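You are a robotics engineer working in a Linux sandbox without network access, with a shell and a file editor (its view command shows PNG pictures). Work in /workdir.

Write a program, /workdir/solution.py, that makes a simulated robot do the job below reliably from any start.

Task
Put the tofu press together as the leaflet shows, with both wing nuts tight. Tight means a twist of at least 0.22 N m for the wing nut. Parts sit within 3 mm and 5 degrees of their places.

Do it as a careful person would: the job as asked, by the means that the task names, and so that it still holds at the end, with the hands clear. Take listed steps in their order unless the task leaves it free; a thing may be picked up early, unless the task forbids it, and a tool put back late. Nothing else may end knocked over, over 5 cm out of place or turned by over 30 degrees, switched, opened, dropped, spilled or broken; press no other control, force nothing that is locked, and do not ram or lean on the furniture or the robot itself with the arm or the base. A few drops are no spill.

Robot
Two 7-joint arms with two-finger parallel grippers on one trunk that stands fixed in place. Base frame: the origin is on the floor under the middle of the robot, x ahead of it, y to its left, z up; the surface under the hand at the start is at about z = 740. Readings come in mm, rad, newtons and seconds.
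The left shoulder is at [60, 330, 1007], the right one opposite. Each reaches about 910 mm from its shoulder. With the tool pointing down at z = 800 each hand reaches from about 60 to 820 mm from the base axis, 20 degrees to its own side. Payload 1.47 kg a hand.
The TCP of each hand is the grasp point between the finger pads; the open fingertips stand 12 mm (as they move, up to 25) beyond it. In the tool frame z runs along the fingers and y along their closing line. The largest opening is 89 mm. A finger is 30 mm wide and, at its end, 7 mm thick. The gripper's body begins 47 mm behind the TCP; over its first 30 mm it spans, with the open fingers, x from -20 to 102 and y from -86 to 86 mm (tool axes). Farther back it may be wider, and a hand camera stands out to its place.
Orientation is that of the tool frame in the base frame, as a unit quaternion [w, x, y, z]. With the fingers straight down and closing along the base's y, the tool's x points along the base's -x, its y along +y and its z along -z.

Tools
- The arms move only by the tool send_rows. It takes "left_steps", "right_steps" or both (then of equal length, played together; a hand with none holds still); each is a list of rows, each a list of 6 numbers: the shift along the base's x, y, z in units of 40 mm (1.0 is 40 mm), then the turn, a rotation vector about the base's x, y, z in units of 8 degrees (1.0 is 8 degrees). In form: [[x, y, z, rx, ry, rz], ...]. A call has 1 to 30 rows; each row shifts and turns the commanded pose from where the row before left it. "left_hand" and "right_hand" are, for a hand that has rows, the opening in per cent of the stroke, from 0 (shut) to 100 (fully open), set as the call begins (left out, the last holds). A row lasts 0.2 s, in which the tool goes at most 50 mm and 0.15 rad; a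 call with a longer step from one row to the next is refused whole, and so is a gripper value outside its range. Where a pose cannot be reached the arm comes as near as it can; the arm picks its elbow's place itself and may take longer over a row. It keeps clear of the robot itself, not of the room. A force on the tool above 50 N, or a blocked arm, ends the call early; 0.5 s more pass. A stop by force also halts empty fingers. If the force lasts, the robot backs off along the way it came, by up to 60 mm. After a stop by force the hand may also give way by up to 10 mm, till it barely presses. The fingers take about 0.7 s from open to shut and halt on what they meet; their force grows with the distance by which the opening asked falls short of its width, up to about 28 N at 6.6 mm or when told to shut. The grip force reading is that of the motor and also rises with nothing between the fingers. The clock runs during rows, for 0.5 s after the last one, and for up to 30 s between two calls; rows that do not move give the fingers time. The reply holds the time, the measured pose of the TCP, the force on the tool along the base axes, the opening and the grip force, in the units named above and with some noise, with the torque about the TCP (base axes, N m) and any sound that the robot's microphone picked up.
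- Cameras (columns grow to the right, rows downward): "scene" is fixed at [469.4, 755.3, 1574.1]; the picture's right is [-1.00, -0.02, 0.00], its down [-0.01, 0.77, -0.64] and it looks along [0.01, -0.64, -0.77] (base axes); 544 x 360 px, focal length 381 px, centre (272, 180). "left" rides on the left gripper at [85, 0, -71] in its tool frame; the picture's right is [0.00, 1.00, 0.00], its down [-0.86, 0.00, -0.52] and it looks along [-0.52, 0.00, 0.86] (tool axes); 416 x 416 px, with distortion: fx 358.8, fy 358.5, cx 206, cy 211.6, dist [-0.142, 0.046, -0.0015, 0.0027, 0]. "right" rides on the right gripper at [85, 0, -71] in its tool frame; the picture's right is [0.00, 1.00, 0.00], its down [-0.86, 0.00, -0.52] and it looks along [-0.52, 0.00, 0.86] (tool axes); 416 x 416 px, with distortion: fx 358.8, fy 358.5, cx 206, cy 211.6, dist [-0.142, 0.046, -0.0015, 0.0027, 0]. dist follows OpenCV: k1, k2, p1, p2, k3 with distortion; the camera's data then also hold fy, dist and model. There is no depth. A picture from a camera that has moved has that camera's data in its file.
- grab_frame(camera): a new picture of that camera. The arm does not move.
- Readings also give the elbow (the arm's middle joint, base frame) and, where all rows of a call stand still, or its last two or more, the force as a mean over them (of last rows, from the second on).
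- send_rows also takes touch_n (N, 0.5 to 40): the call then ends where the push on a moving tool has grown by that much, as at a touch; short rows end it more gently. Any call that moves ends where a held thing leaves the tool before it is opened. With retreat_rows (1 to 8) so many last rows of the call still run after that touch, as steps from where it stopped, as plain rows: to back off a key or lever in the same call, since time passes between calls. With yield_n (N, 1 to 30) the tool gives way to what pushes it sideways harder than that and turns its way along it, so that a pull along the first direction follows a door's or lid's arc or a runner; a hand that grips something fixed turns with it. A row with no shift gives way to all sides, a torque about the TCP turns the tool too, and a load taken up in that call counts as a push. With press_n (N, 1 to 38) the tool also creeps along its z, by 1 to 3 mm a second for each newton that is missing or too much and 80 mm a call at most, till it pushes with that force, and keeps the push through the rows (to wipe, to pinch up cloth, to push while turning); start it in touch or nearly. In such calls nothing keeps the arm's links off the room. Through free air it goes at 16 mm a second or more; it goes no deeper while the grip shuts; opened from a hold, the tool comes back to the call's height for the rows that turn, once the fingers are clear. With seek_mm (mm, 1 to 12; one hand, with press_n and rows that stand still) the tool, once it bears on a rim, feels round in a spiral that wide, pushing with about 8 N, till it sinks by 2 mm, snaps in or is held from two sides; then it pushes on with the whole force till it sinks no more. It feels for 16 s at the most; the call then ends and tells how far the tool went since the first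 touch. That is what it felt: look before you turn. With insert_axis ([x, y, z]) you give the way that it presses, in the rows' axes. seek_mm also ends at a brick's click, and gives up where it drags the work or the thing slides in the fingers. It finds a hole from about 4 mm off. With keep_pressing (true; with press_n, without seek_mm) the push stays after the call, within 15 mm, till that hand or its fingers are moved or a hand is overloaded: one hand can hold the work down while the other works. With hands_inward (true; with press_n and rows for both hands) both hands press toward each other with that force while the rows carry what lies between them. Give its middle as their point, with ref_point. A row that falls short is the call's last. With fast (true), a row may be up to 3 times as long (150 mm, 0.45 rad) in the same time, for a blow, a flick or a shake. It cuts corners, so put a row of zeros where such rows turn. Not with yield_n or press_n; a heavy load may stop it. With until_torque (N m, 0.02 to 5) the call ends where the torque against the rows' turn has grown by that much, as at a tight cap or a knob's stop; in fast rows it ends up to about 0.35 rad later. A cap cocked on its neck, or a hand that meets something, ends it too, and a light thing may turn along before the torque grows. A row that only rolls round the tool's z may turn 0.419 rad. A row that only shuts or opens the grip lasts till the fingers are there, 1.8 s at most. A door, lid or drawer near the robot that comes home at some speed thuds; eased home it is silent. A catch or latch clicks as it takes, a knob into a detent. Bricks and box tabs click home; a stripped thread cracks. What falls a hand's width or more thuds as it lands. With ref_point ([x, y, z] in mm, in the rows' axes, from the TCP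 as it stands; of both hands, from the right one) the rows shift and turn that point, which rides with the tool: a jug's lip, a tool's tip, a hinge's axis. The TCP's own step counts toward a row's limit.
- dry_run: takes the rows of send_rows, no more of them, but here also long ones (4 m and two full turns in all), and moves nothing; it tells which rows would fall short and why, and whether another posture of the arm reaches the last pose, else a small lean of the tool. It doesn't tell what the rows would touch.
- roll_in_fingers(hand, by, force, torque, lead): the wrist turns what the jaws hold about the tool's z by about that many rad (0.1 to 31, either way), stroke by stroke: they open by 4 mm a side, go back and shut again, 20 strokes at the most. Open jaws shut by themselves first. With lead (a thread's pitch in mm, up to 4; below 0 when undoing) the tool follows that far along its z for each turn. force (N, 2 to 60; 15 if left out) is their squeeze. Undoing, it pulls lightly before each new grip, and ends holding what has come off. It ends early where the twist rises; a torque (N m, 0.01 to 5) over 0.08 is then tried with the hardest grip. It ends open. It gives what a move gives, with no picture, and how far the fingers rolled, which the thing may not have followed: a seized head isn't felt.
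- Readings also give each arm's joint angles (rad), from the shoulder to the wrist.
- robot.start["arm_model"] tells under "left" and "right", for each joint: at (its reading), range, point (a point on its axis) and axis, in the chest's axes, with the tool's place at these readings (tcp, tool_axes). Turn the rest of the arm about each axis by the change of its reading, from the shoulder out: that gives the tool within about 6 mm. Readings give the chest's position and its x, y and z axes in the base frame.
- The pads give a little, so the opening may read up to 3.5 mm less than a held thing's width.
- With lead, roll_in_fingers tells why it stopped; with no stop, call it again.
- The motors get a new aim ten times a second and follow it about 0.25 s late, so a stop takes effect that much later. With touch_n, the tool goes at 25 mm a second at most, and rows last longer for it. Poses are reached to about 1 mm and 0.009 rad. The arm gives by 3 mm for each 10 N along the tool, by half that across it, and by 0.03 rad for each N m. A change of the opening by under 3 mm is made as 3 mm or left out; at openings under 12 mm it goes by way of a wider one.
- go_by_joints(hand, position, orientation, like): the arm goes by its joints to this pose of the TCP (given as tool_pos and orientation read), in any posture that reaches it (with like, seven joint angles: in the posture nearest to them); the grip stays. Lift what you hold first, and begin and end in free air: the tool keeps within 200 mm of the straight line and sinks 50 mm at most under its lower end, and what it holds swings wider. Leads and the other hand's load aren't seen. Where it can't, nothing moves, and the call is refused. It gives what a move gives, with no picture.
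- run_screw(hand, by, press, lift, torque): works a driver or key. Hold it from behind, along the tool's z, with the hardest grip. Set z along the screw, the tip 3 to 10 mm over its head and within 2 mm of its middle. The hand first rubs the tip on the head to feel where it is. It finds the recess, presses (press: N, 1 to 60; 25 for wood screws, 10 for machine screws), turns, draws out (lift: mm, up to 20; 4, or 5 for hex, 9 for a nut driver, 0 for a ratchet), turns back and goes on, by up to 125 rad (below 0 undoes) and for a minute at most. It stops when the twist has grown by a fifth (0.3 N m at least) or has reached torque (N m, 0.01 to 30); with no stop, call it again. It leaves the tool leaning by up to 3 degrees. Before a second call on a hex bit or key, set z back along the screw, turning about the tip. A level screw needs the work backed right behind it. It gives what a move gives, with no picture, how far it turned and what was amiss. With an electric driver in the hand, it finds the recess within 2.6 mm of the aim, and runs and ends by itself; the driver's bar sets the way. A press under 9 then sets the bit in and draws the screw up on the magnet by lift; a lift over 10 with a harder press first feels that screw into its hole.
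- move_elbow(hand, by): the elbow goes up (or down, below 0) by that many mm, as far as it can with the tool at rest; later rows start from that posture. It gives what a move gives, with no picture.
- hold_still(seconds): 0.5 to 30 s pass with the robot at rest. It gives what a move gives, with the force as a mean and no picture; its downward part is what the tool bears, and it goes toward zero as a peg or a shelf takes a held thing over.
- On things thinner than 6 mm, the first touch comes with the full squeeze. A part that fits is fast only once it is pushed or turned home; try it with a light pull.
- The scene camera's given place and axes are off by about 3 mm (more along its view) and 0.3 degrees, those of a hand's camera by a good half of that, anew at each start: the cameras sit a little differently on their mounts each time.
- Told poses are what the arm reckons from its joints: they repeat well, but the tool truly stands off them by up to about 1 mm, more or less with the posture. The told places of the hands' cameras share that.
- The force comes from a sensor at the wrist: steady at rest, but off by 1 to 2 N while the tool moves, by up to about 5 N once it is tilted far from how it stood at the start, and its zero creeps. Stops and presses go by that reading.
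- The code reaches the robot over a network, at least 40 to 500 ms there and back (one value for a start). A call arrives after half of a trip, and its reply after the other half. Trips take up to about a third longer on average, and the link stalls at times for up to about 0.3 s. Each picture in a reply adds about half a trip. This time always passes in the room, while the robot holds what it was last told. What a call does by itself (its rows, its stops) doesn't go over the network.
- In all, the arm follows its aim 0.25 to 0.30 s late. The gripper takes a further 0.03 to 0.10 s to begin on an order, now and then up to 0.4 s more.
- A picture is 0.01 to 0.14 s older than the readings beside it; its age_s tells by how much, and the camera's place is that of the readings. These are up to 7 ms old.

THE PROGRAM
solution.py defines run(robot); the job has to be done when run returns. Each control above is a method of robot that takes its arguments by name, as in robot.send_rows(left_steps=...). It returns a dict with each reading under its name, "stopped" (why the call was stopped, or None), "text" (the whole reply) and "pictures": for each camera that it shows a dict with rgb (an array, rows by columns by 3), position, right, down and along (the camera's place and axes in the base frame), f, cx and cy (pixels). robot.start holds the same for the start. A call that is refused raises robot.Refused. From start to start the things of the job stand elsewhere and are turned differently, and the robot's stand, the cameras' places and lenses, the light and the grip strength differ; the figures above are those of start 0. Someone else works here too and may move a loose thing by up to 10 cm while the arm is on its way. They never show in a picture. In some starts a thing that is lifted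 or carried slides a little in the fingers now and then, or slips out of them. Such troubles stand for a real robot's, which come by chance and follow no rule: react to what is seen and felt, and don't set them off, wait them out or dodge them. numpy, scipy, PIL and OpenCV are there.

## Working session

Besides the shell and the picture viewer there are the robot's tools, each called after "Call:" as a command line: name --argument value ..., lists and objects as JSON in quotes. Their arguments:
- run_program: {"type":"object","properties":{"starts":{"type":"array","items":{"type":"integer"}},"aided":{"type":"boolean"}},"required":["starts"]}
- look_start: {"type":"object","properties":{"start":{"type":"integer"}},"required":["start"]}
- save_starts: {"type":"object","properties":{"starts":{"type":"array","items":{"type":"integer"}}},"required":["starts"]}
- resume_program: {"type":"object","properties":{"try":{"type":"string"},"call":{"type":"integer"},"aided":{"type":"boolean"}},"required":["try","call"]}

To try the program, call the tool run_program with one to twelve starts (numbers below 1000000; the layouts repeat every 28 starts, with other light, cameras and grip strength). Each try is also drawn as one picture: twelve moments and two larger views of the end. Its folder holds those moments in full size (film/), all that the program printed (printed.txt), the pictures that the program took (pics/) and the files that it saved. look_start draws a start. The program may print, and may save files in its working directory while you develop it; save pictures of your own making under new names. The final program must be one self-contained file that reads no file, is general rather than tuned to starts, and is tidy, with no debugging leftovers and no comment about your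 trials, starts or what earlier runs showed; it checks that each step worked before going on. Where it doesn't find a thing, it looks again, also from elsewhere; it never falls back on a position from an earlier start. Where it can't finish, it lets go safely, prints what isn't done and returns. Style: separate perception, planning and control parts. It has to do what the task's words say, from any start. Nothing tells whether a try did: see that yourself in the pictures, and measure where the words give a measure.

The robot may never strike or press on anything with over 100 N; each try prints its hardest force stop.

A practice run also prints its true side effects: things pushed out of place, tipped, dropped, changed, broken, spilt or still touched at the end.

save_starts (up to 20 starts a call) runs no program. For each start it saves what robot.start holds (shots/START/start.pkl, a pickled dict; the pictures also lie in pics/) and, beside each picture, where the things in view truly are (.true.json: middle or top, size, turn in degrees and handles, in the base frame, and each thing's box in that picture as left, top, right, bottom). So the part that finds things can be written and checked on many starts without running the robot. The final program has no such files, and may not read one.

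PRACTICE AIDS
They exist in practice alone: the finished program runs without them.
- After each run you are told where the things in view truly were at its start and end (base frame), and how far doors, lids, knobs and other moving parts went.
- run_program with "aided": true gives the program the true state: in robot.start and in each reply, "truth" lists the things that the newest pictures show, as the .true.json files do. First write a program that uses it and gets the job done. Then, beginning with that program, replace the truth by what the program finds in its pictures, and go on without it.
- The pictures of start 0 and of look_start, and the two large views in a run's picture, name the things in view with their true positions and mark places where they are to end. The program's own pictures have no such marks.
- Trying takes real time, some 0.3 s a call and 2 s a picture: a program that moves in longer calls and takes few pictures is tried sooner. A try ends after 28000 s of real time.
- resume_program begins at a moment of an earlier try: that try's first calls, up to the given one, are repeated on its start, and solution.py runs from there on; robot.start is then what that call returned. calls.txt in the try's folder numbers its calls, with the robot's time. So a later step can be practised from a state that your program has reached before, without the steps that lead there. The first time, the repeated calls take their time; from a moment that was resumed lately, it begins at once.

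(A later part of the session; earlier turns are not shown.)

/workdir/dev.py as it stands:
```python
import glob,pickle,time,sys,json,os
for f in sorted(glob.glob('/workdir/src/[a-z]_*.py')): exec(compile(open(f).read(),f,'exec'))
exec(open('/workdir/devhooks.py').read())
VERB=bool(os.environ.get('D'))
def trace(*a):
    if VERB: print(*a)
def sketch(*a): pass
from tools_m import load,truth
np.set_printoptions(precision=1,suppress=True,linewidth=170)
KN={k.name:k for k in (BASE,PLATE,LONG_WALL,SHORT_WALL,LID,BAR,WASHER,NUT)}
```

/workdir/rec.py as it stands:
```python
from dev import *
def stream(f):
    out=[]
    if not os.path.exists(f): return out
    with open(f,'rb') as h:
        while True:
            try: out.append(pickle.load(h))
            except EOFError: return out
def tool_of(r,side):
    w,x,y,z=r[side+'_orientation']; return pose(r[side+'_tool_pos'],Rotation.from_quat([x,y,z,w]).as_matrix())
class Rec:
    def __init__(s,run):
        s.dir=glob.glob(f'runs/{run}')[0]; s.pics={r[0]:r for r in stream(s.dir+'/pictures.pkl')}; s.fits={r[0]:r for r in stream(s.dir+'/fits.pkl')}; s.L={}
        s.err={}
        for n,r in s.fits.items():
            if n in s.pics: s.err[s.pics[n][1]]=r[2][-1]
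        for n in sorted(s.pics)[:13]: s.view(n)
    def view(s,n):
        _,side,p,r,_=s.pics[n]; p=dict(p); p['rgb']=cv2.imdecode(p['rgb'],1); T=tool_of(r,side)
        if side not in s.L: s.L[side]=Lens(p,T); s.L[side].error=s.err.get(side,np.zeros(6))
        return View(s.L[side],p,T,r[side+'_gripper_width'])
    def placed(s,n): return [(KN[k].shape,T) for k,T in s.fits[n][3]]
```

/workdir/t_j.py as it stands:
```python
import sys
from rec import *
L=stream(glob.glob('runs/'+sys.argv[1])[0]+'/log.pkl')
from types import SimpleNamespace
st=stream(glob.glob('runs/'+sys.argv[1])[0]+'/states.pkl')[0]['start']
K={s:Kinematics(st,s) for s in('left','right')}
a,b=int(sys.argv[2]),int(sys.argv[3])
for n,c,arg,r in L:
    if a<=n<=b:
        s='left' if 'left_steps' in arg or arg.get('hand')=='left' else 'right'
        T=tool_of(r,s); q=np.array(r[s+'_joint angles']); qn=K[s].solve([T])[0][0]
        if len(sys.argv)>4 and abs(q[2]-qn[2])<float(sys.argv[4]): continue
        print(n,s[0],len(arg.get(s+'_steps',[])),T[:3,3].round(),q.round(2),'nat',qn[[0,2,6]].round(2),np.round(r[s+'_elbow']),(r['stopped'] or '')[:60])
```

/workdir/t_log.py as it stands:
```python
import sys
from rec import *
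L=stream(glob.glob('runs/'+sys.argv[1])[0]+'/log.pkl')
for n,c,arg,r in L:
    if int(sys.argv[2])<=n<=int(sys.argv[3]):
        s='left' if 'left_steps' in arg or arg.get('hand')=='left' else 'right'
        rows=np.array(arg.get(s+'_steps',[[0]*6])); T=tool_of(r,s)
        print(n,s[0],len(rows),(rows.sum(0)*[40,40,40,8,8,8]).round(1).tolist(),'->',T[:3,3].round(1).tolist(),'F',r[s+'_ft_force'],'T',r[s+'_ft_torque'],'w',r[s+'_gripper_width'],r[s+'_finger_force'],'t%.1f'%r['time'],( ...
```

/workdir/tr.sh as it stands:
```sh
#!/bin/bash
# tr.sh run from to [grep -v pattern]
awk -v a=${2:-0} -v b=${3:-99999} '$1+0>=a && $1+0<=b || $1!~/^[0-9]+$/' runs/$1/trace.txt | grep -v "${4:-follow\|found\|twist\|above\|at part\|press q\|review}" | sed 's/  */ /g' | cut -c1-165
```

```bash
cd /workdir && python t_log.py 023_start7 379 398 | cut -c1-200; echo; python t_log.py 023_start7 421 426 | cut -c1-200; echo;  python t_log.py 023_start7 590 593 | cut -c1-200; echo; python t_log.py 023_start7 456 460 | cut -c1-200; sed -n 1,119p src/f_read.py
```

```text
379 r 3 [-8.6, 16.4, -4.8, -4.4, -4.6, 22.1] -> [320.5, -58.8, 828.0] F [0.1, -0.1, -0.4] T [0.02, 0.02, 0.02] w 48.4 0.0 t910.9  {'right_hand': 55.056179775280896}
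380 r 5 [-11.4, 21.9, -6.4, -6.4, -3.0, 29.8] -> [309.3, -36.6, 821.1] F [0.2, 0.2, -0.3] T [-0.03, 0.02, 0.02] w 48.4 0.1 t913.0  {'touch_n': 10, 'right_hand': 55.056179775280896}
382 r 5 [-0.4, -0.1, -17.8, -0.3, -0.4, 0.0] -> [308.9, -36.8, 803.6] F [0.1, 0.2, -0.1] T [-0.03, 0.02, 0.02] w 48.4 0.1 t915.6  {'touch_n': 6}
383 r 11 [0.3, -0.1, -38.0, 0.0, 0.0, 0.0] -> [309.0, -37.4, 765.3] F [0.1, 0.1, -0.4] T [-0.03, 0.02, 0.02] w 48.4 0.1 t918.7  {'touch_n': 5}
384 r 3 [0.0, 0.0, 0.0, 0.0, 0.0, 0.0] -> [308.9, -37.4, 765.3] F [0.2, 0.1, -0.4] T [-0.01, 0.03, 0.02] w 48.4 0.0 t920.1  {'right_hand': 53.93258426966292}
385 r 2 [0.0, 0.0, 0.0, 0.0, 0.0, 0.0] -> [308.9, -37.4, 765.3] F [0.2, 0.0, -0.5] T [-0.01, 0.02, 0.02] w 48.4 0.0 t921.4  {}
386 r 3 [0.0, 0.0, -0.7, 0.0, 0.0, 0.0] -> [308.9, -37.4, 765.3] F [0.2, 0.2, -0.5] T [-0.03, 0.02, 0.02] w 48.4 0.0 t922.9  {}
387 r 3 [0.0, 0.0, -0.7, 0.0, 0.0, 0.0] -> [308.6, -37.4, 764.2] F [0.4, 0.1, -0.2] T [-0.02, 0.06, 0.02] w 48.4 0.0 t924.4  {}
388 r 3 [0.0, 0.0, -0.7, 0.0, 0.0, 0.0] -> [308.6, -37.2, 763.0] F [0.2, 0.1, -0.2] T [-0.02, 0.03, 0.02] w 48.4 0.2 t925.9  {}
389 r 3 [0.0, 0.0, -0.7, 0.0, 0.0, 0.0] -> [308.6, -37.3, 763.0] F [0.3, 0.2, -0.1] T [-0.03, 0.05, 0.02] w 48.4 0.0 t927.4  {}
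390 r 3 [0.0, 0.0, -0.7, 0.0, 0.0, 0.0] -> [308.7, -37.2, 763.0] F [-0.7, -0.5, 2.7] T [-0.02, 0.06, 0.02] w 48.4 0.2 t928.8  {}
391 r 2 [0.0, 0.0, 0.5, 0.0, 0.0, 0.0] -> [308.7, -37.2, 763.0] F [-0.7, -0.5, 2.8] T [-0.03, 0.06, 0.02] w 48.4 0.2 t930.1  {'touch_n': 30}
392 r 3 [0.0, 0.0, 0.0, 0.0, 0.0, 0.0] -> [308.5, -36.9, 764.0] F [-0.3, -0.9, 4.9] T [0.08, 0.07, 0.03] w 41.9 27.0 t932.2  {'right_hand': 0.0}
393 r 10 [0.0, 0.0, 33.8, 0.0, 0.0, 0.0] -> [308.8, -37.1, 796.5] F [0.3, 0.1, -0.6] T [-0.01, 0.05, 0.02] w 41.9 27.5 t935.1  {'touch_n': 7}
394 r 3 [54.4, -0.1, 0.0, 0.0, -0.0, 0.0] -> [363.5, -37.2, 796.8] F [0.2, -0.1, -0.6] T [0.0, 0.02, 0.02] w 41.9 26.7 t936.6  {}
395 r 24 [76.5, -452.8, 218.2, 0.1, 0.4, -2.3] -> [439.8, -489.6, 1015.2] F [0.1, 0.2, -0.5] T [-0.03, 0.02, 0.02] w 41.9 27.7 t942.5  {}
396 r 11 [97.6, 184.8, -188.7, 36.3, 2.8, -79.1] -> [499.7, -375.4, 897.6] F [-0.1, -0.2, -0.4] T [0.03, -0.03, 0.02] w 0.0 22.1 t944.6 row 7 (right hand): the held thing left the tool; {}
397 l 3 [0.0, 0.0, 0.0, 0.0, 0.0, 0.0] -> [441.0, 491.3, 1014.9] F [0.5, -0.4, -0.4] T [0.06, 0.05, 0.01] w 34.7 0.1 t946.1  {}
398 r 3 [0.0, 0.0, 0.0, 0.0, 0.0, 0.0] -> [499.8, -375.2, 897.7] F [-0.2, -0.1, -0.6] T [0.03, -0.04, 0.02] w 0.0 22.5 t947.5  {}

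421 r 5 [-11.8, 0.7, -12.4, -0.2, -0.3, 1.1] -> [444.4, -348.6, 809.4] F [1.0, 0.1, -0.5] T [0.01, 0.17, 0.02] w 55.5 0.0 t995.4  {'touch_n': 6}
422 r 11 [-24.4, -0.4, -29.1, 0.0, 0.0, 0.0] -> [420.5, -348.8, 780.4] F [1.4, 0.3, -0.8] T [-0.02, 0.25, 0.05] w 55.5 0.1 t998.5  {'touch_n': 5}
423 r 3 [0.0, 0.0, 0.0, 0.0, 0.0, 0.0] -> [420.9, -348.4, 781.6] F [2.3, 1.2, 1.8] T [0.03, 0.2, 0.02] w 41.9 28.5 t1000.4  {'right_hand': 0.0}
424 r 7 [0.0, 0.0, 20.0, 0.0, 0.0, 0.0] -> [420.7, -348.9, 800.7] F [1.1, 0.1, -0.9] T [0.01, 0.2, 0.02] w 41.9 27.8 t1002.7  {'touch_n': 7}
425 r 2 [26.9, -0.1, 0.0, 0.0, 0.0, 0.0] -> [447.6, -349.3, 800.2] F [0.8, 0.1, -1.1] T [-0.01, 0.18, 0.03] w 41.9 27.5 t1004.0  {}
426 r 14 [82.8, -13.0, 33.6, 47.7, -73.3, 32.6] -> [490.4, -355.5, 833.5] F [-0.3, 0.5, -1.1] T [0.0, -0.01, 0.01] w 27.9 1.9 t1006.6 row 9 (right hand): the held thing left the tool; {}

590 r 11 [-7.5, 23.3, -29.1, 0.0, 0.0, 0.0] -> [537.3, -374.5, 780.5] F [-0.6, -0.7, -0.5] T [0.13, 0.05, 0.02] w 55.5 0.0 t1377.3  {'touch_n': 5}
591 r 3 [0.0, 0.0, 0.0, 0.0, 0.0, 0.0] -> [538.3, -374.5, 782.1] F [0.8, -1.3, 2.2] T [0.22, 0.05, 0.0] w 41.9 27.5 t1379.0  {'right_hand': 0.0}
592 r 7 [0.0, 0.0, 20.0, 0.0, 0.0, 0.0] -> [537.5, -374.4, 800.1] F [0.0, 0.0, -1.7] T [0.14, 0.05, 0.0] w 41.9 27.6 t1381.2  {'touch_n': 7}
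593 r 24 [-0.3, 10.8, 8.7, -9.6, -115.0, 88.6] -> [536.9, -370.1, 808.8] F [-0.2, 0.2, -1.3] T [0.11, -0.04, -0.02] w 0.0 20.3 t1384.0 row 10 (right hand): the held thing left the tool {}

456 r 2 [0.0, 0.0, 0.5, 0.0, 0.0, 0.0] -> [451.5, -382.8, 776.7] F [-0.5, 0.2, 2.3] T [-0.04, -0.01, 0.0] w 48.0 0.1 t1071.6  {'touch_n': 30}
457 r 3 [0.0, 0.0, 0.0, 0.0, 0.0, 0.0] -> [452.2, -383.3, 777.3] F [-1.6, 0.7, 5.9] T [-0.13, -0.07, -0.02] w 41.9 27.7 t1073.3  {'right_hand': 0.0}
458 r 7 [0.0, 0.0, 20.0, 0.0, 0.0, 0.0] -> [451.9, -383.2, 777.4] F [-0.1, 0.1, 0.2] T [-0.03, 0.0, 0.01] w 41.9 27.7 t1074.5 row 2 (right hand): the force on the tool changed {'touch_n': 7}
459 r 3 [0.0, 0.0, 0.0, 0.0, 0.0, 0.0] -> [452.0, -383.2, 777.3] F [0.1, -0.1, -0.2] T [0.01, 0.02, 0.0] w 52.1 0.0 t1076.2  {'right_hand': 58.31460674157304}
460 r 11 [0.1, -0.1, 45.0, 0.0, 0.0, 0.0] -> [452.1, -383.2, 822.6] F [0.0, 0.0, -0.5] T [0.0, 0.0, 0.0] w 52.1 0.1 t1079.3  {'touch_n': 12}
PLANE_STEP = 4.0


def plane_map(views, material, height):
    """How much each cell of a level plane looks like this material, and the cells' places."""
    cells = np.stack(np.meshgrid(np.arange(100, 1200, PLANE_STEP), np.arange(-800, 800, PLANE_STEP)), -1)
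    points = np.dstack([cells, np.full(cells.shape[:2], height)])
    total, count = 0, 0
    for view in views:
        seen = view.at(view.lens.valid & ~view.outline([view.fingers], 3), points)
        total, count = total + seen * (view.at(view.share(material), points) / 255), count + seen
    return total / np.maximum(count, 1), cells


def largest_patch(mask):
    labels, count = ndimage.label(mask)
    return labels == 1 + np.argmax(np.bincount(labels.ravel())[1:]) if count else mask


def level_pose(T, z):
    return pose([*T[:2, 3], z], turn(Z, heading(T)))


def read_mat(scene, views):
    share, cells = plane_map(views, "mat", scene.table_z + MAT_THICKNESS)
    patch = largest_patch(ndimage.binary_closing(ndimage.binary_opening(share > 0.4, iterations=2), iterations=4))
    centre, sides, yaw = cv2.minAreaRect(cells[patch].astype(np.float32))
    guess = pose([*centre, scene.table_z + MAT_THICKNESS], turn(Z, yaw + 90 * (sides[1] > sides[0])))
    fit = adjust([Fit(MAT, guess, doubt((20, 20, 0.1), (0.01, 0.01, 3)))], views, scene.things(), (14, 8, 5, 3, 2))
    scene.mat = level_pose(fit.pose, guess[2, 3])


def read_leaflet(scene, views):
    """Wall off the leaflet: a large white patch beyond the mat, which leans back from its foot."""
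    share, cells = plane_map(views, "white", scene.table_z)
    local = apply(inv(scene.mat), np.dstack([cells, 0 * share]))
    beyond = (np.abs(local[..., :2]) > np.add(MAT_HALF, 15)).any(2) & (cells[..., 0] > scene.mat[0, 3])
    printed = share + plane_map(views, "dark", scene.table_z)[0] * ndimage.binary_dilation(share > 0.7, iterations=8)
    patch = largest_patch(ndimage.binary_opening(beyond & (printed > 0.55), iterations=4))
    if patch.sum() * PLANE_STEP ** 2 < 4000:
        return
    hull = cv2.approxPolyDP(cv2.convexHull(cells[patch].astype(np.float32)), 5, True)[:, 0].astype(float)
    sides = np.roll(hull, -1, 0) - hull
    middles = hull + sides / 2
    foot = np.argmax(-sides[:, 1] * np.exp((hull[:, 0].min() - middles[:, 0]) / 60))
    frame = pose([*middles[foot], scene.table_z], turn(Z, 90 + np.degrees(np.arctan2(*sides[foot, ::-1]))))
    half = max(np.linalg.norm(sides[foot]) / 2 + 40, 210)
    scene.walls.append((Shape().box([-3, -half, 0], [200, half, LEAFLET_HEIGHT]), frame @ pose(R=turn(Y, 20))))


def resting(kind, T, ground):
    """A belief in the pose of a part that lies near T: level and on the ground if it seems so."""
    up = np.argmax(np.abs(T[2, :3]))
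    axis = T[:3, up] * np.sign(T[2, up])
    flat = angle(axis, Z) < (9 if kind.small else 4) and (up == 2 or not kind.small)
    guess = pose(T[:3, 3], swing(axis, Z) @ T[:3, :3]) if flat else T
    points = apply(guess, kind.skin)
    drop = (points[:, 2] - ground(points[:, :2])).min()
    if abs(drop) > 4:
        return T, doubt(4, 6)
    return raised(guess, -drop), doubt((4, 4, 0.3), (0.3, 0.3, 8)) if flat else doubt((4, 4, 1), 8)


def anchored(views, slack=0.7):
    """Slacks that keep the first view in place and let the others come to agree with it."""
    return np.r_[0.01, np.full(len(views) - 1, slack)]


def showing(views, part):
    return [view for view in views if view.at(view.lens.valid, part.pose[:3, 3])]


def refit(scene, part, views, start=None, reaches=(7, 4, 2.5, 1.5)):
    """Fit a loose part anew, from where it was last seen or from another start."""
    known, ground, slack = scene.things([part]) + scene.floor(), scene.ground(), 0.4 if len(views) > 1 else 0.01
    fit = Fit(part.kind.shape, *resting(part.kind, part.pose if start is None else start, ground))
    adjust([fit], views, known, reaches[:-1], slack)
    fit = Fit(part.kind.shape, *resting(part.kind, fit.pose, ground), start=fit.pose)
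    adjust([fit], views, known, reaches[-2:], slack)
    fit.purity = Search(part.kind, views, scene.things([part]), ground).purity(fit.pose)
    return fit


def believable(kind, fit):
    quality, purity = {NUT: (0.4, 0.15), WASHER: (0.45, 0.4)}.get(kind, (0.58, 0.5))
    return fit.quality > quality and fit.purity > purity and fit.count > 50


def candidates(scene, kind, askew, views, middle, reach):
    """Fits of a kind's shape near a middle that are believable and keep out of the known things."""
    known, ground, fits = scene.things() + scene.walls, scene.ground(), []
    for perch in (0, 9, 18) if askew else kind.perches:
        search = Search(kind, views, known, lambda spots: ground(spots) + perch, askew)
        fits += [fit for fit in search.run(middle[:2] - reach, middle[:2] + reach, 10) if believable(kind, fit)]
    return fits


def read_parts(scene, zones, kinds, askew=False):
    """Search zones (views, middle, reach) for the parts of these kinds that are not yet known."""
    count = None
    while count != len(scene.parts):
        count = len(scene.parts)
        for kind in filter(scene.missing, kinds):
            fits = [(fit, zone[0]) for zone in zones for fit in candidates(scene, kind, askew, *zone)]
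            for fit, views in sorted(fits, key=lambda pair: -pair[0].quality * pair[0].purity ** 0.3):
                if scene.missing(kind) and scene.has_room(kind, fit.pose):
                    fit.purity = Search(kind, views, scene.things() + scene.walls, None).purity(fit.pose)
                    trace('   found', kind.name, fit.pose[:3, 3].round(), 'q %.2f p %.2f n %d' % (fit.quality, fit.purity, fit.count))  #DEV
                    if believable(kind, fit):
                        scene.parts.append(Part(kind, fit.pose))


def read_racks(scene):
    """Parts that lie as they are handed out stand in racks, which stay behind."""
    for part in scene.parts:
        if part.kind in (PLATE, LONG_WALL, SHORT_WALL) and abs(part.pose[2, 2]) > 0.99:
            scene.racks.append((rack_shape(part.kind), level_pose(part.pose, part.pose[2, 3])))
```

View /workdir/runs/023_start7/film.png

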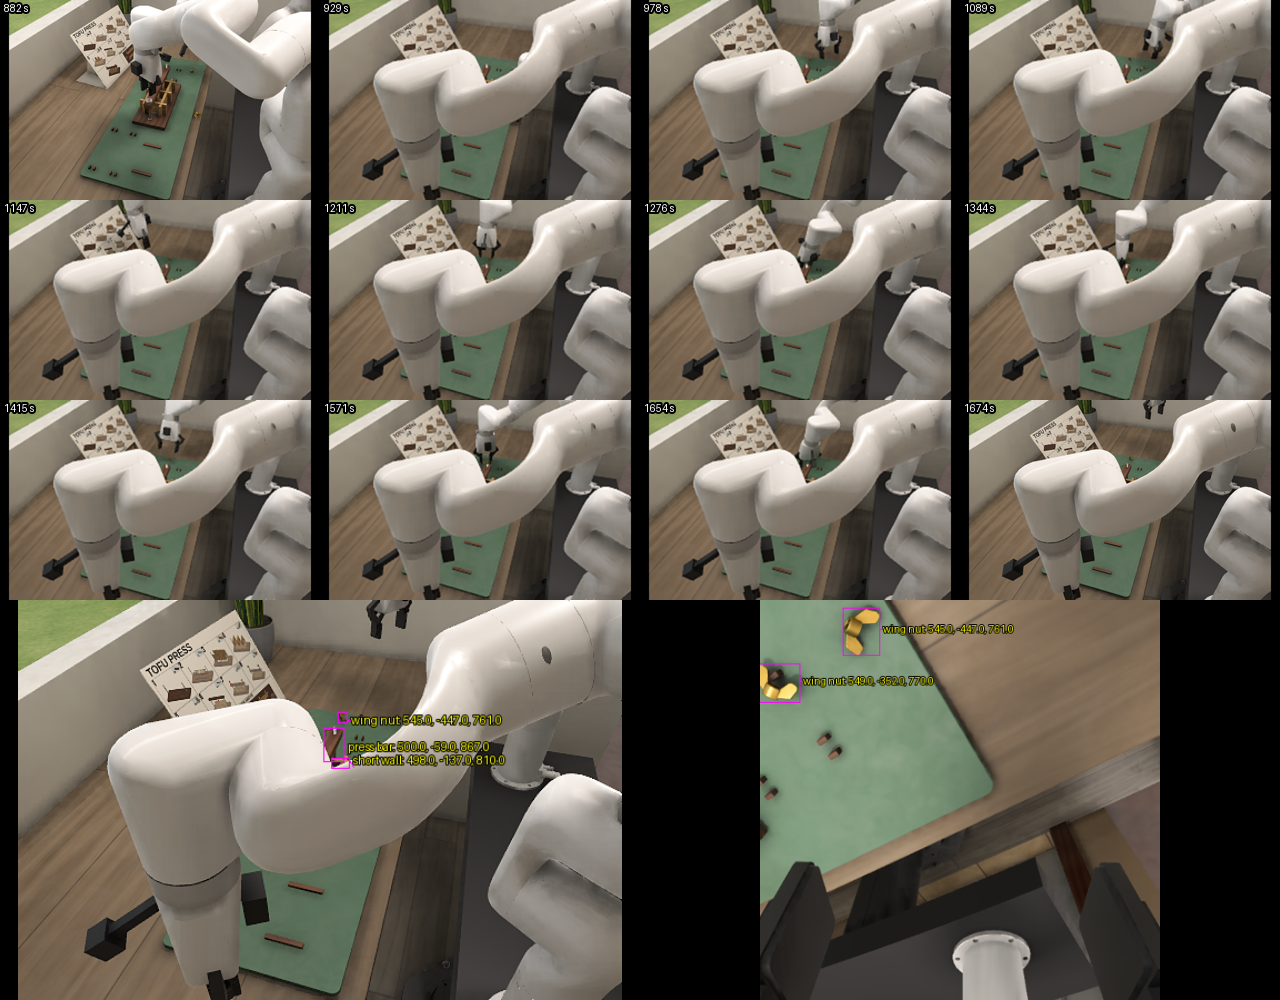

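```bash
cd /workdir && cat rec.py; python t_j.py 023_start7 370 398 | cut -c1-150; ./tr.sh 021_start7 0 30 "xxxx"; ./tr.sh 021_start7 178 200 "xxxx"
```

```text
from dev import *
def stream(f):
    out=[]
    if not os.path.exists(f): return out
    with open(f,'rb') as h:
        while True:
            try: out.append(pickle.load(h))
            except EOFError: return out
def tool_of(r,side):
    w,x,y,z=r[side+'_orientation']; return pose(r[side+'_tool_pos'],Rotation.from_quat([x,y,z,w]).as_matrix())
class Rec:
    def __init__(s,run):
        s.dir=glob.glob(f'runs/{run}')[0]; s.pics={r[0]:r for r in stream(s.dir+'/pictures.pkl')}; s.fits={r[0]:r for r in stream(s.dir+'/fits.pkl')}; s.L={}
        s.err={}
        for n,r in s.fits.items():
            if n in s.pics: s.err[s.pics[n][1]]=r[2][-1]
        for n in sorted(s.pics)[:13]: s.view(n)
    def view(s,n):
        _,side,p,r,_=s.pics[n]; p=dict(p); p['rgb']=cv2.imdecode(p['rgb'],1); T=tool_of(r,side)
        if side not in s.L: s.L[side]=Lens(p,T); s.L[side].error=s.err.get(side,np.zeros(6))
        return View(s.L[side],p,T,r[side+'_gripper_width'])
    def placed(s,n): return [(KN[k].shape,T) for k,T in s.fits[n][3]]
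3 base ([500.6 -51.4 773.9] 0.84 0.78 778)
29 found press bar [626.0 -51.0 762.0] q 0.86 p 0.81 n 1464
29 found drain plate [456.0 244.0 765.0] q 0.78 p 0.99 n 534
29 found long wall [546.0 244.0 787.0] q 0.75 p 0.85 n 1045
29 found long wall [626.0 244.0 787.0] q 0.69 p 0.83 n 1056
29 found pressing lid [389.0 -454.0 790.0] q 0.80 p 0.91 n 620
29 found pressing lid [420.0 -273.0 790.0] q 0.73 p 0.83 n 612
29 found short wall [474.0 -295.0 779.0] q 0.88 p 0.78 n 487
29 found short wall [625.0 -295.0 778.0] q 0.81 p 0.58 n 624
29 found nylon washer [667.0 -262.0 750.0] q 0.77 p 0.81 n 152
29 found nylon washer [327.0 -248.0 751.0] q 0.71 p 0.65 n 161
29 found wing nut [404.0 -350.0 763.0] q 0.80 p 0.44 n 471
29 found wing nut [322.0 -44.0 746.0] q 0.62 p 0.60 n 1123
29 bases [499.9 -50.2 774.5] [500.9 -50.6 775.3] ([-0.8 -0.1 -1.7 -0.2 0.2 0.1] [1.1 -1.1 -0.4 0.0 -0.2 0.0])
29 drain plate SEAT left cost 6.5 [455.8 244.2 764.5] tilt 0.75 lean 0.75 0.08 w 58 skew 0 firm True to [500.4 -50.4 778.9] 0.08
179 left 0.21 [-0.0 -0.4 -0.2 0.1 -0.1 0.3]
183 press q 0.64 [-0.7 -0.1 -0.2 -0.0 0.0 0.0]
183 seated? q 0.81 278 [0.1 -0.6 0.3 0.0 0.1 -0.2]
192 review press bar [625.0 -51.0 762.0] q 0.76 p 0.33 n 103
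192 review pressing lid [421.0 -273.0 790.0] q 0.72 p 0.85 n 353
192 review nylon washer [328.0 -248.0 751.0] q 0.53 p 0.57 n 179
192 review wing nut [322.0 -44.0 746.0] q 0.57 p 0.63 n 540
199 review pressing lid [389.0 -454.0 790.0] q 0.69 p 0.85 n 372
199 review pressing lid [422.0 -275.0 790.0] q 0.68 p 0.90 n 646
199 review nylon washer [329.0 -250.0 751.0] q 0.58 p 0.60 n 170
199 review wing nut [404.0 -350.0 764.0] q 0.71 p 0.39 n 415
199 review wing nut [323.0 -44.0 746.0] q 0.50 p 0.61 n 483
199 found short wall [551.0 -296.0 780.0] q 0.71 p 0.69 n 602
199 short wall SEAT right cost 15.2 [551.3 -296.2 779.6] tilt 0.61 lean 29.8 30.1 w 10 skew 0 firm True to [500.0 -127.9 808.9] 0.11Traceback (most recent call last):
  File "/workdir/t_j.py", line 5, in <module>
    st=stream(glob.glob('runs/'+sys.argv[1])[0]+'/states.pkl')[0]['start']
       ~~~~~~~~~~~~~~~~~~~~~~~~~~~~~~~~~~~~~~~~~~~~~~~~~~~~~~~^^^
IndexError: list index out of range
```

```bash
cd /workdir && cat src/d_vision.py
```

```text
# ======================================================================================
# Perception: pictures, material colours, fitting shapes to edges, searching for parts.
# ======================================================================================
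# Colours of the materials against the mat's: log(R/G), log(G/B), log(G); middles and spreads.
SWATCHES = {
    "mat": [((0.00, 0.00, -0.05), (0.04, 0.03, 0.25)), ((0.00, 0.04, -0.7), (0.05, 0.05, 0.3))],
    "table": [((0.35, 0.00, -0.15), (0.02, 0.025, 0.22)), ((0.35, 0.02, -0.7), (0.03, 0.035, 0.25))],
    "dark": [((0.49, -0.01, -0.35), (0.04, 0.04, 0.2)), ((0.51, 0.12, -1.15), (0.07, 0.07, 0.25))],
    "light": [((0.44, 0.28, -0.25), (0.035, 0.05, 0.22)), ((0.35, 0.15, 0.35), (0.06, 0.04, 0.15))],
    "brass": [((0.33, 0.9, -0.8), (0.13, 0.22, 0.35)), ((0.39, 0.52, 0.05), (0.05, 0.08, 0.22)),
              ((0.29, 0.35, 0.35), (0.06, 0.05, 0.18)), ((0.18, 0.55, -0.55), (0.1, 0.13, 0.25))],
    "white": [((0.21, -0.17, 0.5), (0.03, 0.04, 0.18)), ((0.21, -0.1, 0.0), (0.045, 0.04, 0.25))],
    "black": [((0.26, -0.11, -1.15), (0.035, 0.045, 0.3))],
}
SIZE = 480
CENTRE = SIZE / 2


class Lens:
    """A hand's camera: how to straighten its pictures, and how it truly sits on the tool."""

    def __init__(self, picture, tool):
        self.f = float(picture["f"])
        told = np.array([[self.f, 0, picture["cx"]], [0, picture.get("fy", self.f), picture["cy"]], [0, 0, 1]])
        ideal = np.array([[self.f, 0, CENTRE], [0, self.f, CENTRE], [0, 0, 1]])
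        bend = np.array(picture.get("dist", np.zeros(5)), float)
        self.maps = cv2.initUndistortRectifyMap(told, bend, None, ideal, (SIZE, SIZE), cv2.CV_32FC1)
        rows, columns = picture["rgb"].shape[:2]
        self.valid = (self.maps[0] > 3) & (self.maps[0] < columns - 4) & (self.maps[1] > 3) & (self.maps[1] < rows - 4)
        self.mount = inv(tool) @ self.told_pose(picture)
        self.error = np.zeros(6)
        self.mat_colour = np.array([118.0, 143.0, 113.0])

    @staticmethod
    def told_pose(picture):
        return pose(picture["position"], orthonormal(np.array([picture[k] for k in ("right", "down", "along")]).T))

    def balance(self, rgb):
        """The mat's colour in this picture, or as last seen."""
        r, g, b = small = rgb[::4, ::4].reshape(-1, 3).T + 4.0
        green = (g > 1.08 * r) & (g > b) & (g > 50) & (b > 0.72 * r)
        if green.sum() > 300:
            self.mat_colour = np.median(small[:, green], 1)
        return self.mat_colour


class View:
    """One straightened picture, with the place of its camera, of the fingers in it and of the other hand."""

    def __init__(self, lens, picture, tool, width, other_hand=()):
        self.lens, self.told, self.tool = lens, Lens.told_pose(picture), tool
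        self.fingers, self.pads = (finger_shape(width), tool), pad_outline(width)
        self.hands = [self.fingers, *other_hand]
        self.balance = lens.balance(picture["rgb"])
        self.image = cv2.remap(picture["rgb"].astype(np.float32), *lens.maps, cv2.INTER_CUBIC).clip(0, 255)
        self.shares = {}
        self.place()

    def place(self, shift=(0.0, 0.0, 0.0)):
        self.shift = np.array(shift)
        self.pose = shifted(self.told @ nudged(np.eye(4), self.lens.error), shift)
        self.eye, self.to_camera = self.pose[:3, 3], inv(self.pose)

    def project(self, points):
        c = apply(self.to_camera, points)
        return CENTRE + self.lens.f * c[..., :2] / np.maximum(c[..., 2:], 5)

    def at(self, layer, points):
        """A layer's values where these points show; the layer's corner value stands for outside."""
        u = np.clip(self.project(points) + 0.5, 0, SIZE - 1).astype(int)
        return layer[u[..., 1], u[..., 0]]

    def share(self, material):
        """How likely each pixel is to show this material, from 0 to 255."""
        if not self.shares:
            logs = np.log((cv2.GaussianBlur(self.image, (0, 0), 0.7) + 4) / self.balance.astype(np.float32))
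            tones = [logs[..., 0] - logs[..., 1], logs[..., 1] - logs[..., 2], logs[..., 1]]
            odds = {name: sum((1 + sum(((t - m) / s) ** 2 for t, m, s in zip(tones, middle, spread)) / 6) ** -4.5
                              / float(np.prod(spread) * len(swatches)) for middle, spread in swatches)
                    for name, swatches in SWATCHES.items()}
            total = sum(odds.values()) + 1e-3
            self.shares.update({name: (255 * o / total * self.lens.valid).astype(np.uint8) for name, o in odds.items()})
        return self.shares[material]

    def outline(self, placed, grow=0):
        """The pixels that these placed shapes cover."""
        mask = np.zeros((SIZE, SIZE), np.uint8)
        for shape, T in placed:
            for corners in self.project(apply(T, shape.corners())):
                hull = cv2.convexHull((corners.clip(-4000, 4000) * 8).astype(np.int32))
                cv2.fillConvexPoly(mask, hull, 1, cv2.LINE_8, 3)
        return (cv2.dilate(mask, np.ones((2 * grow + 1,) * 2, np.uint8)) if grow else mask) > 0

    def evidence(self, material, known):
        """For each pixel, from -1 to 1, whether it shows a not yet known thing of this material."""
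        share = self.share(material).astype(np.float32)
        if material == "brass":
            share = share + 0.3 * self.share("light")
        elif material == "light":
            share = share + 0.5 * self.share("brass")
        layer = (share / 127.5 - 1).astype(np.float32)
        others = self.outline([(s, T) for s, T in known if s.colour not in (material, None)], 1)
        layer[others] = np.clip(layer[others], -0.3, 0.3 if material == "brass" else 1)
        layer[self.outline([(s, T) for s, T in known if s.colour in (material, None)] + [self.fingers], 2)] = 0
        return layer * self.lens.valid


class EdgeMatch:
    """The edges of a placed shape that a view should show, each paired with an edge in the picture."""

    def __init__(self, shape, T, view, blockers, reach):
        R, points = T[:3, :3], apply(T, shape.edge)
        sight = unit(view.eye - points) @ R
        a, b = (shape.face_a * sight).sum(1), (shape.face_b * sight).sum(1)
        rim = ((a > 0) != (b > 0)) & ~shape.inner
        shown = np.where(shape.inner, a > 0.15, rim | ((np.minimum(a, b) > 0.06) & ~shape.smooth))
        i = np.flatnonzero(shown & view.at(view.lens.valid, points))
        i = i[~Solids([(shape, T)]).hides(points[i], view.eye, -0.2, 1.5)]
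        i = i[~Solids(view.hands * (shape.colour != "black")).hides(points[i], view.eye, 1.0)]
        i = i[~blockers.hides(points[i], view.eye, 0.3, 2.5)]
        self.view, self.local, self.rim, self.count = view, shape.edge[i], rim[i], len(i)
        self.normal, self.target = np.zeros((2, self.count, 2))
        self.trust, self.support = np.zeros((2, self.count))
        if self.count:
            spot = view.project(points[i])
            along = unit(view.project(points[i] + 0.1 * shape.tangent[i] @ R.T) - spot)
            outward = view.project(points[i] + 0.1 * (shape.face_a[i] + shape.face_b[i]) @ R.T) - spot
            self.normal = along[:, ::-1] * [1, -1]
            self.normal *= np.where((self.normal * outward).sum(1) < 0, -1, 1)[:, None]
            onto_a = ((view.project(points[i] - 0.1 * shape.face_b[i] @ R.T) - spot) * self.normal).sum(1)
            more_lit = (shape.face_a[i] - shape.face_b[i]) @ R[2]
            brighter = np.sign(onto_a * more_lit) * (np.abs(more_lit) > 0.5) * ~self.rim * (shape.colour != "brass")
            self.scan(spot, along, shape.colour, shape.inner[i], brighter, reach)

    def scan(self, spot, along, material, inner, brighter, reach):
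        """Look across each edge for the best step in colour; faces that look up are the brighter ones."""
        steps = np.arange(-reach - 3, reach + 3.01, 0.5)
        line = spot[:, None] + steps[:, None] * self.normal[:, None]

        def sample(layer, aside=0.0, how=cv2.INTER_LINEAR):
            grid = (line + aside * along[:, None]).astype(np.float32)
            return cv2.remap(layer, grid[..., 0], grid[..., 1], how)

        colour = sum(sample(self.view.image, k, cv2.INTER_CUBIC) for k in (-1, 0, 1)) / 3
        change = colour[:, 6:-4] - colour[:, 4:-6]
        hue = change - change.mean(2, keepdims=True)
        slope = np.sqrt((change ** 2).sum(2) + 8 * (hue ** 2).sum(2))
        peak = (slope[:, 1:-1] >= slope[:, 2:]) & (slope[:, 1:-1] >= slope[:, :-2])
        strength = slope[:, 1:-1] / (slope[:, 1:-1] + 6 + 0.1 * colour[:, 6:-6].mean(2))
        own = sample(self.view.share(material)) / 255
        inside = np.maximum(own[:, 1:-11], own[:, 3:-9])
        outside = np.minimum(own[:, 11:-1], own[:, 9:-3])
        fits = np.where(self.rim[:, None], (0.3 + 0.7 * inside) * (1 - 0.4 * outside),
                        0.3 + 0.5 * np.where(inner[:, None], np.maximum(inside, outside), (inside + outside) / 2))
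        fits = fits * np.where(change[:, 1:-1].sum(2) * brighter[:, None] < 0, 0.35, 1)
        steps = steps[6:-6]
        merit = peak * strength ** 2 * fits * (sample(self.view.lens.valid.astype(np.uint8))[:, 6:-6] > 0)
        k, n = (merit * np.exp(-(steps / (0.75 * reach)) ** 2 / 2)).argmax(1), np.arange(self.count)
        before, here, after = slope[n, k], slope[n, k + 1], slope[n, k + 2]
        away = steps[k] + np.clip(0.25 * (after - before) / np.maximum(2 * here - before - after, 1e-3), -0.5, 0.5)
        self.target = spot + away[:, None] * self.normal
        self.trust = np.minimum(1, 2.5 * merit[n, k])
        self.support = self.trust * np.exp(-(away / 0.9) ** 2 / 2)

    def terms(self, T, reach):
        """Normal equations for steps of the shape, the view and the lens; outlines may look fat or thin."""
        points = apply(T, self.local)
        c = apply(self.view.to_camera, points)
        miss = ((self.target - self.view.project(points)) * self.normal).sum(1)
        pull = np.c_[self.normal, -(self.normal * c[:, :2]).sum(1) / c[:, 2]] * self.view.lens.f / c[:, 2:]
        world = pull @ self.view.pose[:3, :3].T
        rows = np.c_[world, np.cross(points - T[:3, 3], world), -world, -pull, -np.cross(c, pull), miss]
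        weights = self.trust / (1 + (miss / (0.35 * reach)) ** 2) ** 2 * min(1.0, (2 / reach) ** 2)
        fat = (weights * self.rim) @ rows
        return rows.T @ (rows * weights[:, None]) - np.outer(fat, fat) / (weights @ self.rim + 0.4 ** -2)


def doubt(shift, spin, R=np.eye(3)):
    """The weight of a belief in a pose: spreads in mm and degrees, along and about the axes R."""
    spreads = np.r_[np.broadcast_to(shift, 3), np.radians(np.broadcast_to(spin, 3))]
    axes = np.kron(np.eye(2), R)
    return axes @ np.diag(spreads ** -2.0) @ axes.T


class Fit:
    """A shape, a belief in its pose (which may go with a carrier's), and what pictures make of it."""

    def __init__(self, shape, guess, belief, start=None, carrier=None):
        self.shape, self.guess, self.belief, self.carrier = shape, guess, belief, carrier
        self.pose = guess if start is None else start
        self.count, self.quality, self.spread = 0, 0.0, None

    def expected(self):
        return self.carrier.pose @ inv(self.carrier.guess) @ self.guess if self.carrier else self.guess


def belief_terms(fits, size):
    """The normal equations of the beliefs alone."""
    H, g = np.zeros((size, size)), np.zeros(size)
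    for i, fit in enumerate(fits):
        J = np.eye(6, size, 6 * i)
        if fit.carrier:
            k = 6 * fits.index(fit.carrier)
            J[:, k:k + 6] = -np.eye(6)
            J[:3, k + 3:k + 6] = np.cross(np.eye(3), fit.pose[:3, 3] - fit.carrier.pose[:3, 3])
        H += J.T @ fit.belief @ J
        g += J.T @ fit.belief @ offset(fit.pose, fit.expected())
    return H, g


def adjust(fits, views, known, reaches=(8, 5, 3, 2, 1.5), slack=0.4, calibrate=False):
    """Move shapes, and the views within their slack, until the shapes' edges lie on the pictures' edges."""
    views, n = [copy.copy(v) for v in views], 6 * len(fits)
    size = n + 3 * len(views) + 6
    firmness = np.r_[np.repeat(np.broadcast_to(slack, len(views)) ** -2.0, 3),
                     np.diag(doubt((1.5, 1.5, 3), 0.2)) * (1 if calibrate else 1e6)]

    def match(reach):
        blockers = [Solids(known + [(f.shape, f.pose) for f in fits if f is not fit]) for fit in fits]
        return [(i, j, EdgeMatch(fit.shape, fit.pose, view, blockers[i], reach))
                for i, fit in enumerate(fits) for j, view in enumerate(views)]

    for reach in reaches:
        matches = [m for m in match(reach) if m[2].count]
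        pads = [EdgeMatch(v.pads, shifted(v.tool, v.shift), v, Solids([]), 1.5 * reach) for v in views * calibrate]
        for _ in range(3):
            H, g = belief_terms(fits, size)
            for view, edges in zip(views, pads):
                terms = edges.terms(shifted(view.tool, view.shift), 1.5 * reach) / len(views)
                H[-6:, -6:] += terms[9:-1, 9:-1]
                g[-6:] += terms[9:-1, -1]
            H[n:, n:] += np.diag(firmness)
            g[n:] -= firmness * np.concatenate([v.shift for v in views] + [views[0].lens.error * calibrate])
            for i, j, edges in matches:
                terms = edges.terms(fits[i].pose, reach)
                k = np.r_[6 * i:6 * i + 6, n + 3 * j:n + 3 * j + 3, size - 6:size]
                H[np.ix_(k, k)] += terms[:-1, :-1]
                g[k] += terms[:-1, -1]
            step = np.linalg.solve(H, g)
            for i, fit in enumerate(fits):
                fit.pose = nudged(fit.pose, step[6 * i:6 * i + 6])
            if calibrate:
                views[0].lens.error = views[0].lens.error + step[-6:]
            for j, view in enumerate(views):
                view.place(view.shift + step[n + 3 * j:n + 3 * j + 3])
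    matches, spread = match(1.5), np.linalg.inv(H)
    for i, fit in enumerate(fits):
        own = [edges for k, _, edges in matches if k == i]
        fit.count = sum(edges.count for edges in own)
        fit.quality = sum(edges.support.sum() for edges in own) / (fit.count + 10)
        fit.spread = spread[6 * i:6 * i + 6, 6 * i:6 * i + 6]
    return fits[0]


def covered(layer, view, corners):
    """The sum of a layer over the pixels that these boxes cover, in square mm at their distance."""
    spots = view.project(corners)
    low = np.clip(spots.min((0, 1)), 0, SIZE - 1).astype(int)
    high = np.clip(spots.max((0, 1)) + 2, 1, SIZE).astype(int)
    patch = layer[low[1]:high[1], low[0]:high[0]]
    if not patch.size:
        return 0.0
    mask = np.zeros(patch.shape, np.uint8)
    for box in ((spots - low).clip(-4000, 4000) * 8).astype(np.int32):
        cv2.fillConvexPoly(mask, cv2.convexHull(box), 1, cv2.LINE_8, 3)
    return float(patch[mask > 0].sum()) * (np.linalg.norm(corners.mean((0, 1)) - view.eye) / view.lens.f) ** 2


def best_apart(positions, rotations, scores, spacing, degrees, count):
    """Indices of the best scores, leaving out those that lie much as a better one does."""
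    left, chosen = np.argsort(-scores), []
    while len(left) and len(chosen) < count:
        chosen.append(left[0])
        alike = np.einsum("nij,ij->n", rotations[left], rotations[left[0]]) > 1 + 2 * np.cos(np.radians(degrees))
        left = left[~(alike & (np.linalg.norm(positions[left] - positions[left[0]], axis=1) < spacing))]
    return np.array(chosen, int)


def leaders(positions, scores, each):
    """Indices of the best scores, with at most so many from each 50 mm square."""
    cells = (positions[:, :2] // 50) @ [1, 1000]
    order = np.lexsort((-scores, cells))
    order = order[np.arange(len(order)) - np.searchsorted(cells[order], cells[order]) < each]
    return order[np.argsort(-scores[order])]


class Search:
    """Looks in several views for parts of one kind that lie on the ground beside the known things."""

    def __init__(self, kind, views, known, ground, askew=False, covered_by=()):
        self.kind, self.views, self.ground, self.known, self.askew = kind, views, ground, known, askew
        self.layers = [v.evidence(kind.shape.colour, known) * (1 - sum(v.share(c) / 255 for c in covered_by))
                       for v in views]
        if kind.shape.colour == "white":
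            for view, layer in zip(views, self.layers):
                labels = ndimage.label(ndimage.binary_opening(layer > 0, iterations=2))[0]
                largest = 12 * (kind.radius * view.lens.f / (view.eye[2] - TABLE_Z - 20)) ** 2
                layer[(np.bincount(labels.ravel()) > largest)[labels] & (labels > 0)] = 0
        self.boxes, self.attitudes = kind.shape.corners(), kind.attitudes(askew)
        self.feet = kind.corners[np.unique((kind.corners @ self.attitudes[:, 2].T).argsort(0)[:4])]

    def rest_height(self, spots, R):
        feet = self.feet @ R.T
        return (self.ground(spots[..., None, :] + feet[:, :2]) - feet[:, 2]).max(-1)

    def cover(self, T, layers=None):
        placed = apply(T, self.boxes)
        return sum(covered(layer, v, placed) for v, layer in zip(self.views, layers or self.layers))

    def spots(self, low, high):
        """Places between low and high where the views show something of the part's colour."""
        axes = [np.arange(a, b + 1, self.kind.step) for a, b in zip(low, high)]
        spots = np.stack(np.meshgrid(*axes), -1).reshape(-1, 2)
        grown = [cv2.dilate(layer, np.ones((7, 7), np.uint8)) for layer in self.layers]
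        lifts = np.unique(np.round(-(self.feet @ self.attitudes[:, 2].T).min(0) / 8) * 8)
        heat = np.max([sum(v.at(g, np.c_[spots, self.ground(spots) + lift]) for v, g in zip(self.views, grown))
                       for lift in lifts], 0)
        return spots[np.argsort(-heat)[:min(500000 // len(self.attitudes), (heat > 0.5).sum())]]

    def guesses(self, spots, count):
        """Rough poses over these spots that cover the most evidence, no one place getting all of them."""
        kind = self.kind
        at = np.vstack([np.c_[spots, self.rest_height(spots, R)] for R in self.attitudes])
        R, scores = np.repeat(self.attitudes, len(spots), 0), 0
        order = np.random.default_rng(0).permutation(len(kind.skin))
        for probes, each, keep in ((order[:8], 2500, 20000), (order[8:70], 400, 3000)):
            points = at[:, None] + 0.85 * kind.skin[probes] @ R.transpose(0, 2, 1)
            scores = scores + sum(v.at(layer, points).sum(1) for v, layer in zip(self.views, self.layers))
            best = leaders(at, scores, each)[:keep]
            at, R, scores = at[best], R[best], scores[best]
        best = best_apart(at, R, scores, 1.5 * kind.step, min(25, 700 / kind.radius), 600)
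        best = best[leaders(at[best], scores[best], 40)[:200]]
        at, R = at[best], R[best]
        scores = np.array([self.cover(pose(p, r)) for p, r in zip(at, R)])
        best = best_apart(at, R, scores, max(3 * kind.step, 0.4 * kind.radius), 35, 60)
        best = best[leaders(at[best], scores[best], 5 if kind.small else 2)[:count]]
        return [pose(at[i], R[i]) for i in best if scores[i] > 0]

    def climb(self, T):
        """Slide and turn a pose on the ground to where it covers the most evidence."""
        best, size = self.cover(T), float(self.kind.step)
        for _ in range(25):
            before = best
            long = unit(T[:3, 0] * [1, 1, 0] + 1e-6 * X)
            for way in (np.r_[long, 0, 0, 0], np.r_[np.cross(Z, long), 0, 0, 0], np.r_[0, 0, 0, Z / self.kind.radius]):
                for sign in (1, -1):
                    trial = nudged(T, sign * size * way)
                    trial[2, 3] = self.rest_height(trial[:2, 3], trial[:3, :3])
                    score = self.cover(trial)
                    if score > best:
                        T, best = trial, score
                        break
            size /= 2 if best == before else 1
            if size < 0.7:
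                break
        return T

    def examine(self, guess):
        """The fit near a guess, with how purely it covers evidence."""
        shape = self.kind.shape
        views = [v for v in self.views if v.at(v.lens.valid, apply(guess, self.kind.skin)).mean() > 0.2]
        tilt = 1 if np.abs(guess[2, :3]).max() > 0.999 and not (self.kind.small or self.askew) else 10
        views = views or self.views
        rough = adjust([Fit(shape, guess, doubt((5, 5, 0.3 * tilt), (tilt, tilt, 10)))], views, self.known, (6, 4))
        fit = adjust([Fit(shape, rough.pose, doubt((5, 5, 2), 10))], views, self.known, (4, 3, 2, 2))
        fit.purity = self.purity(fit.pose)
        return fit

    def purity(self, T):
        """How far the pixels that a part at T would cover have its colour, from -1 to 1."""
        return self.cover(T) / (self.cover(T, [np.abs(layer) for layer in self.layers]) + 120)

    def run(self, low, high, count=10):
        """The fits found between low and high, the best borne out first."""
        spots = self.spots(low, high)
        fits = [self.examine(self.climb(T)) for T in self.guesses(spots, count)] if len(spots) else []
        fits = [f for f in fits if f.purity > 0.1 and f.count > 25]
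        return sorted(fits, key=lambda f: -f.quality)
```

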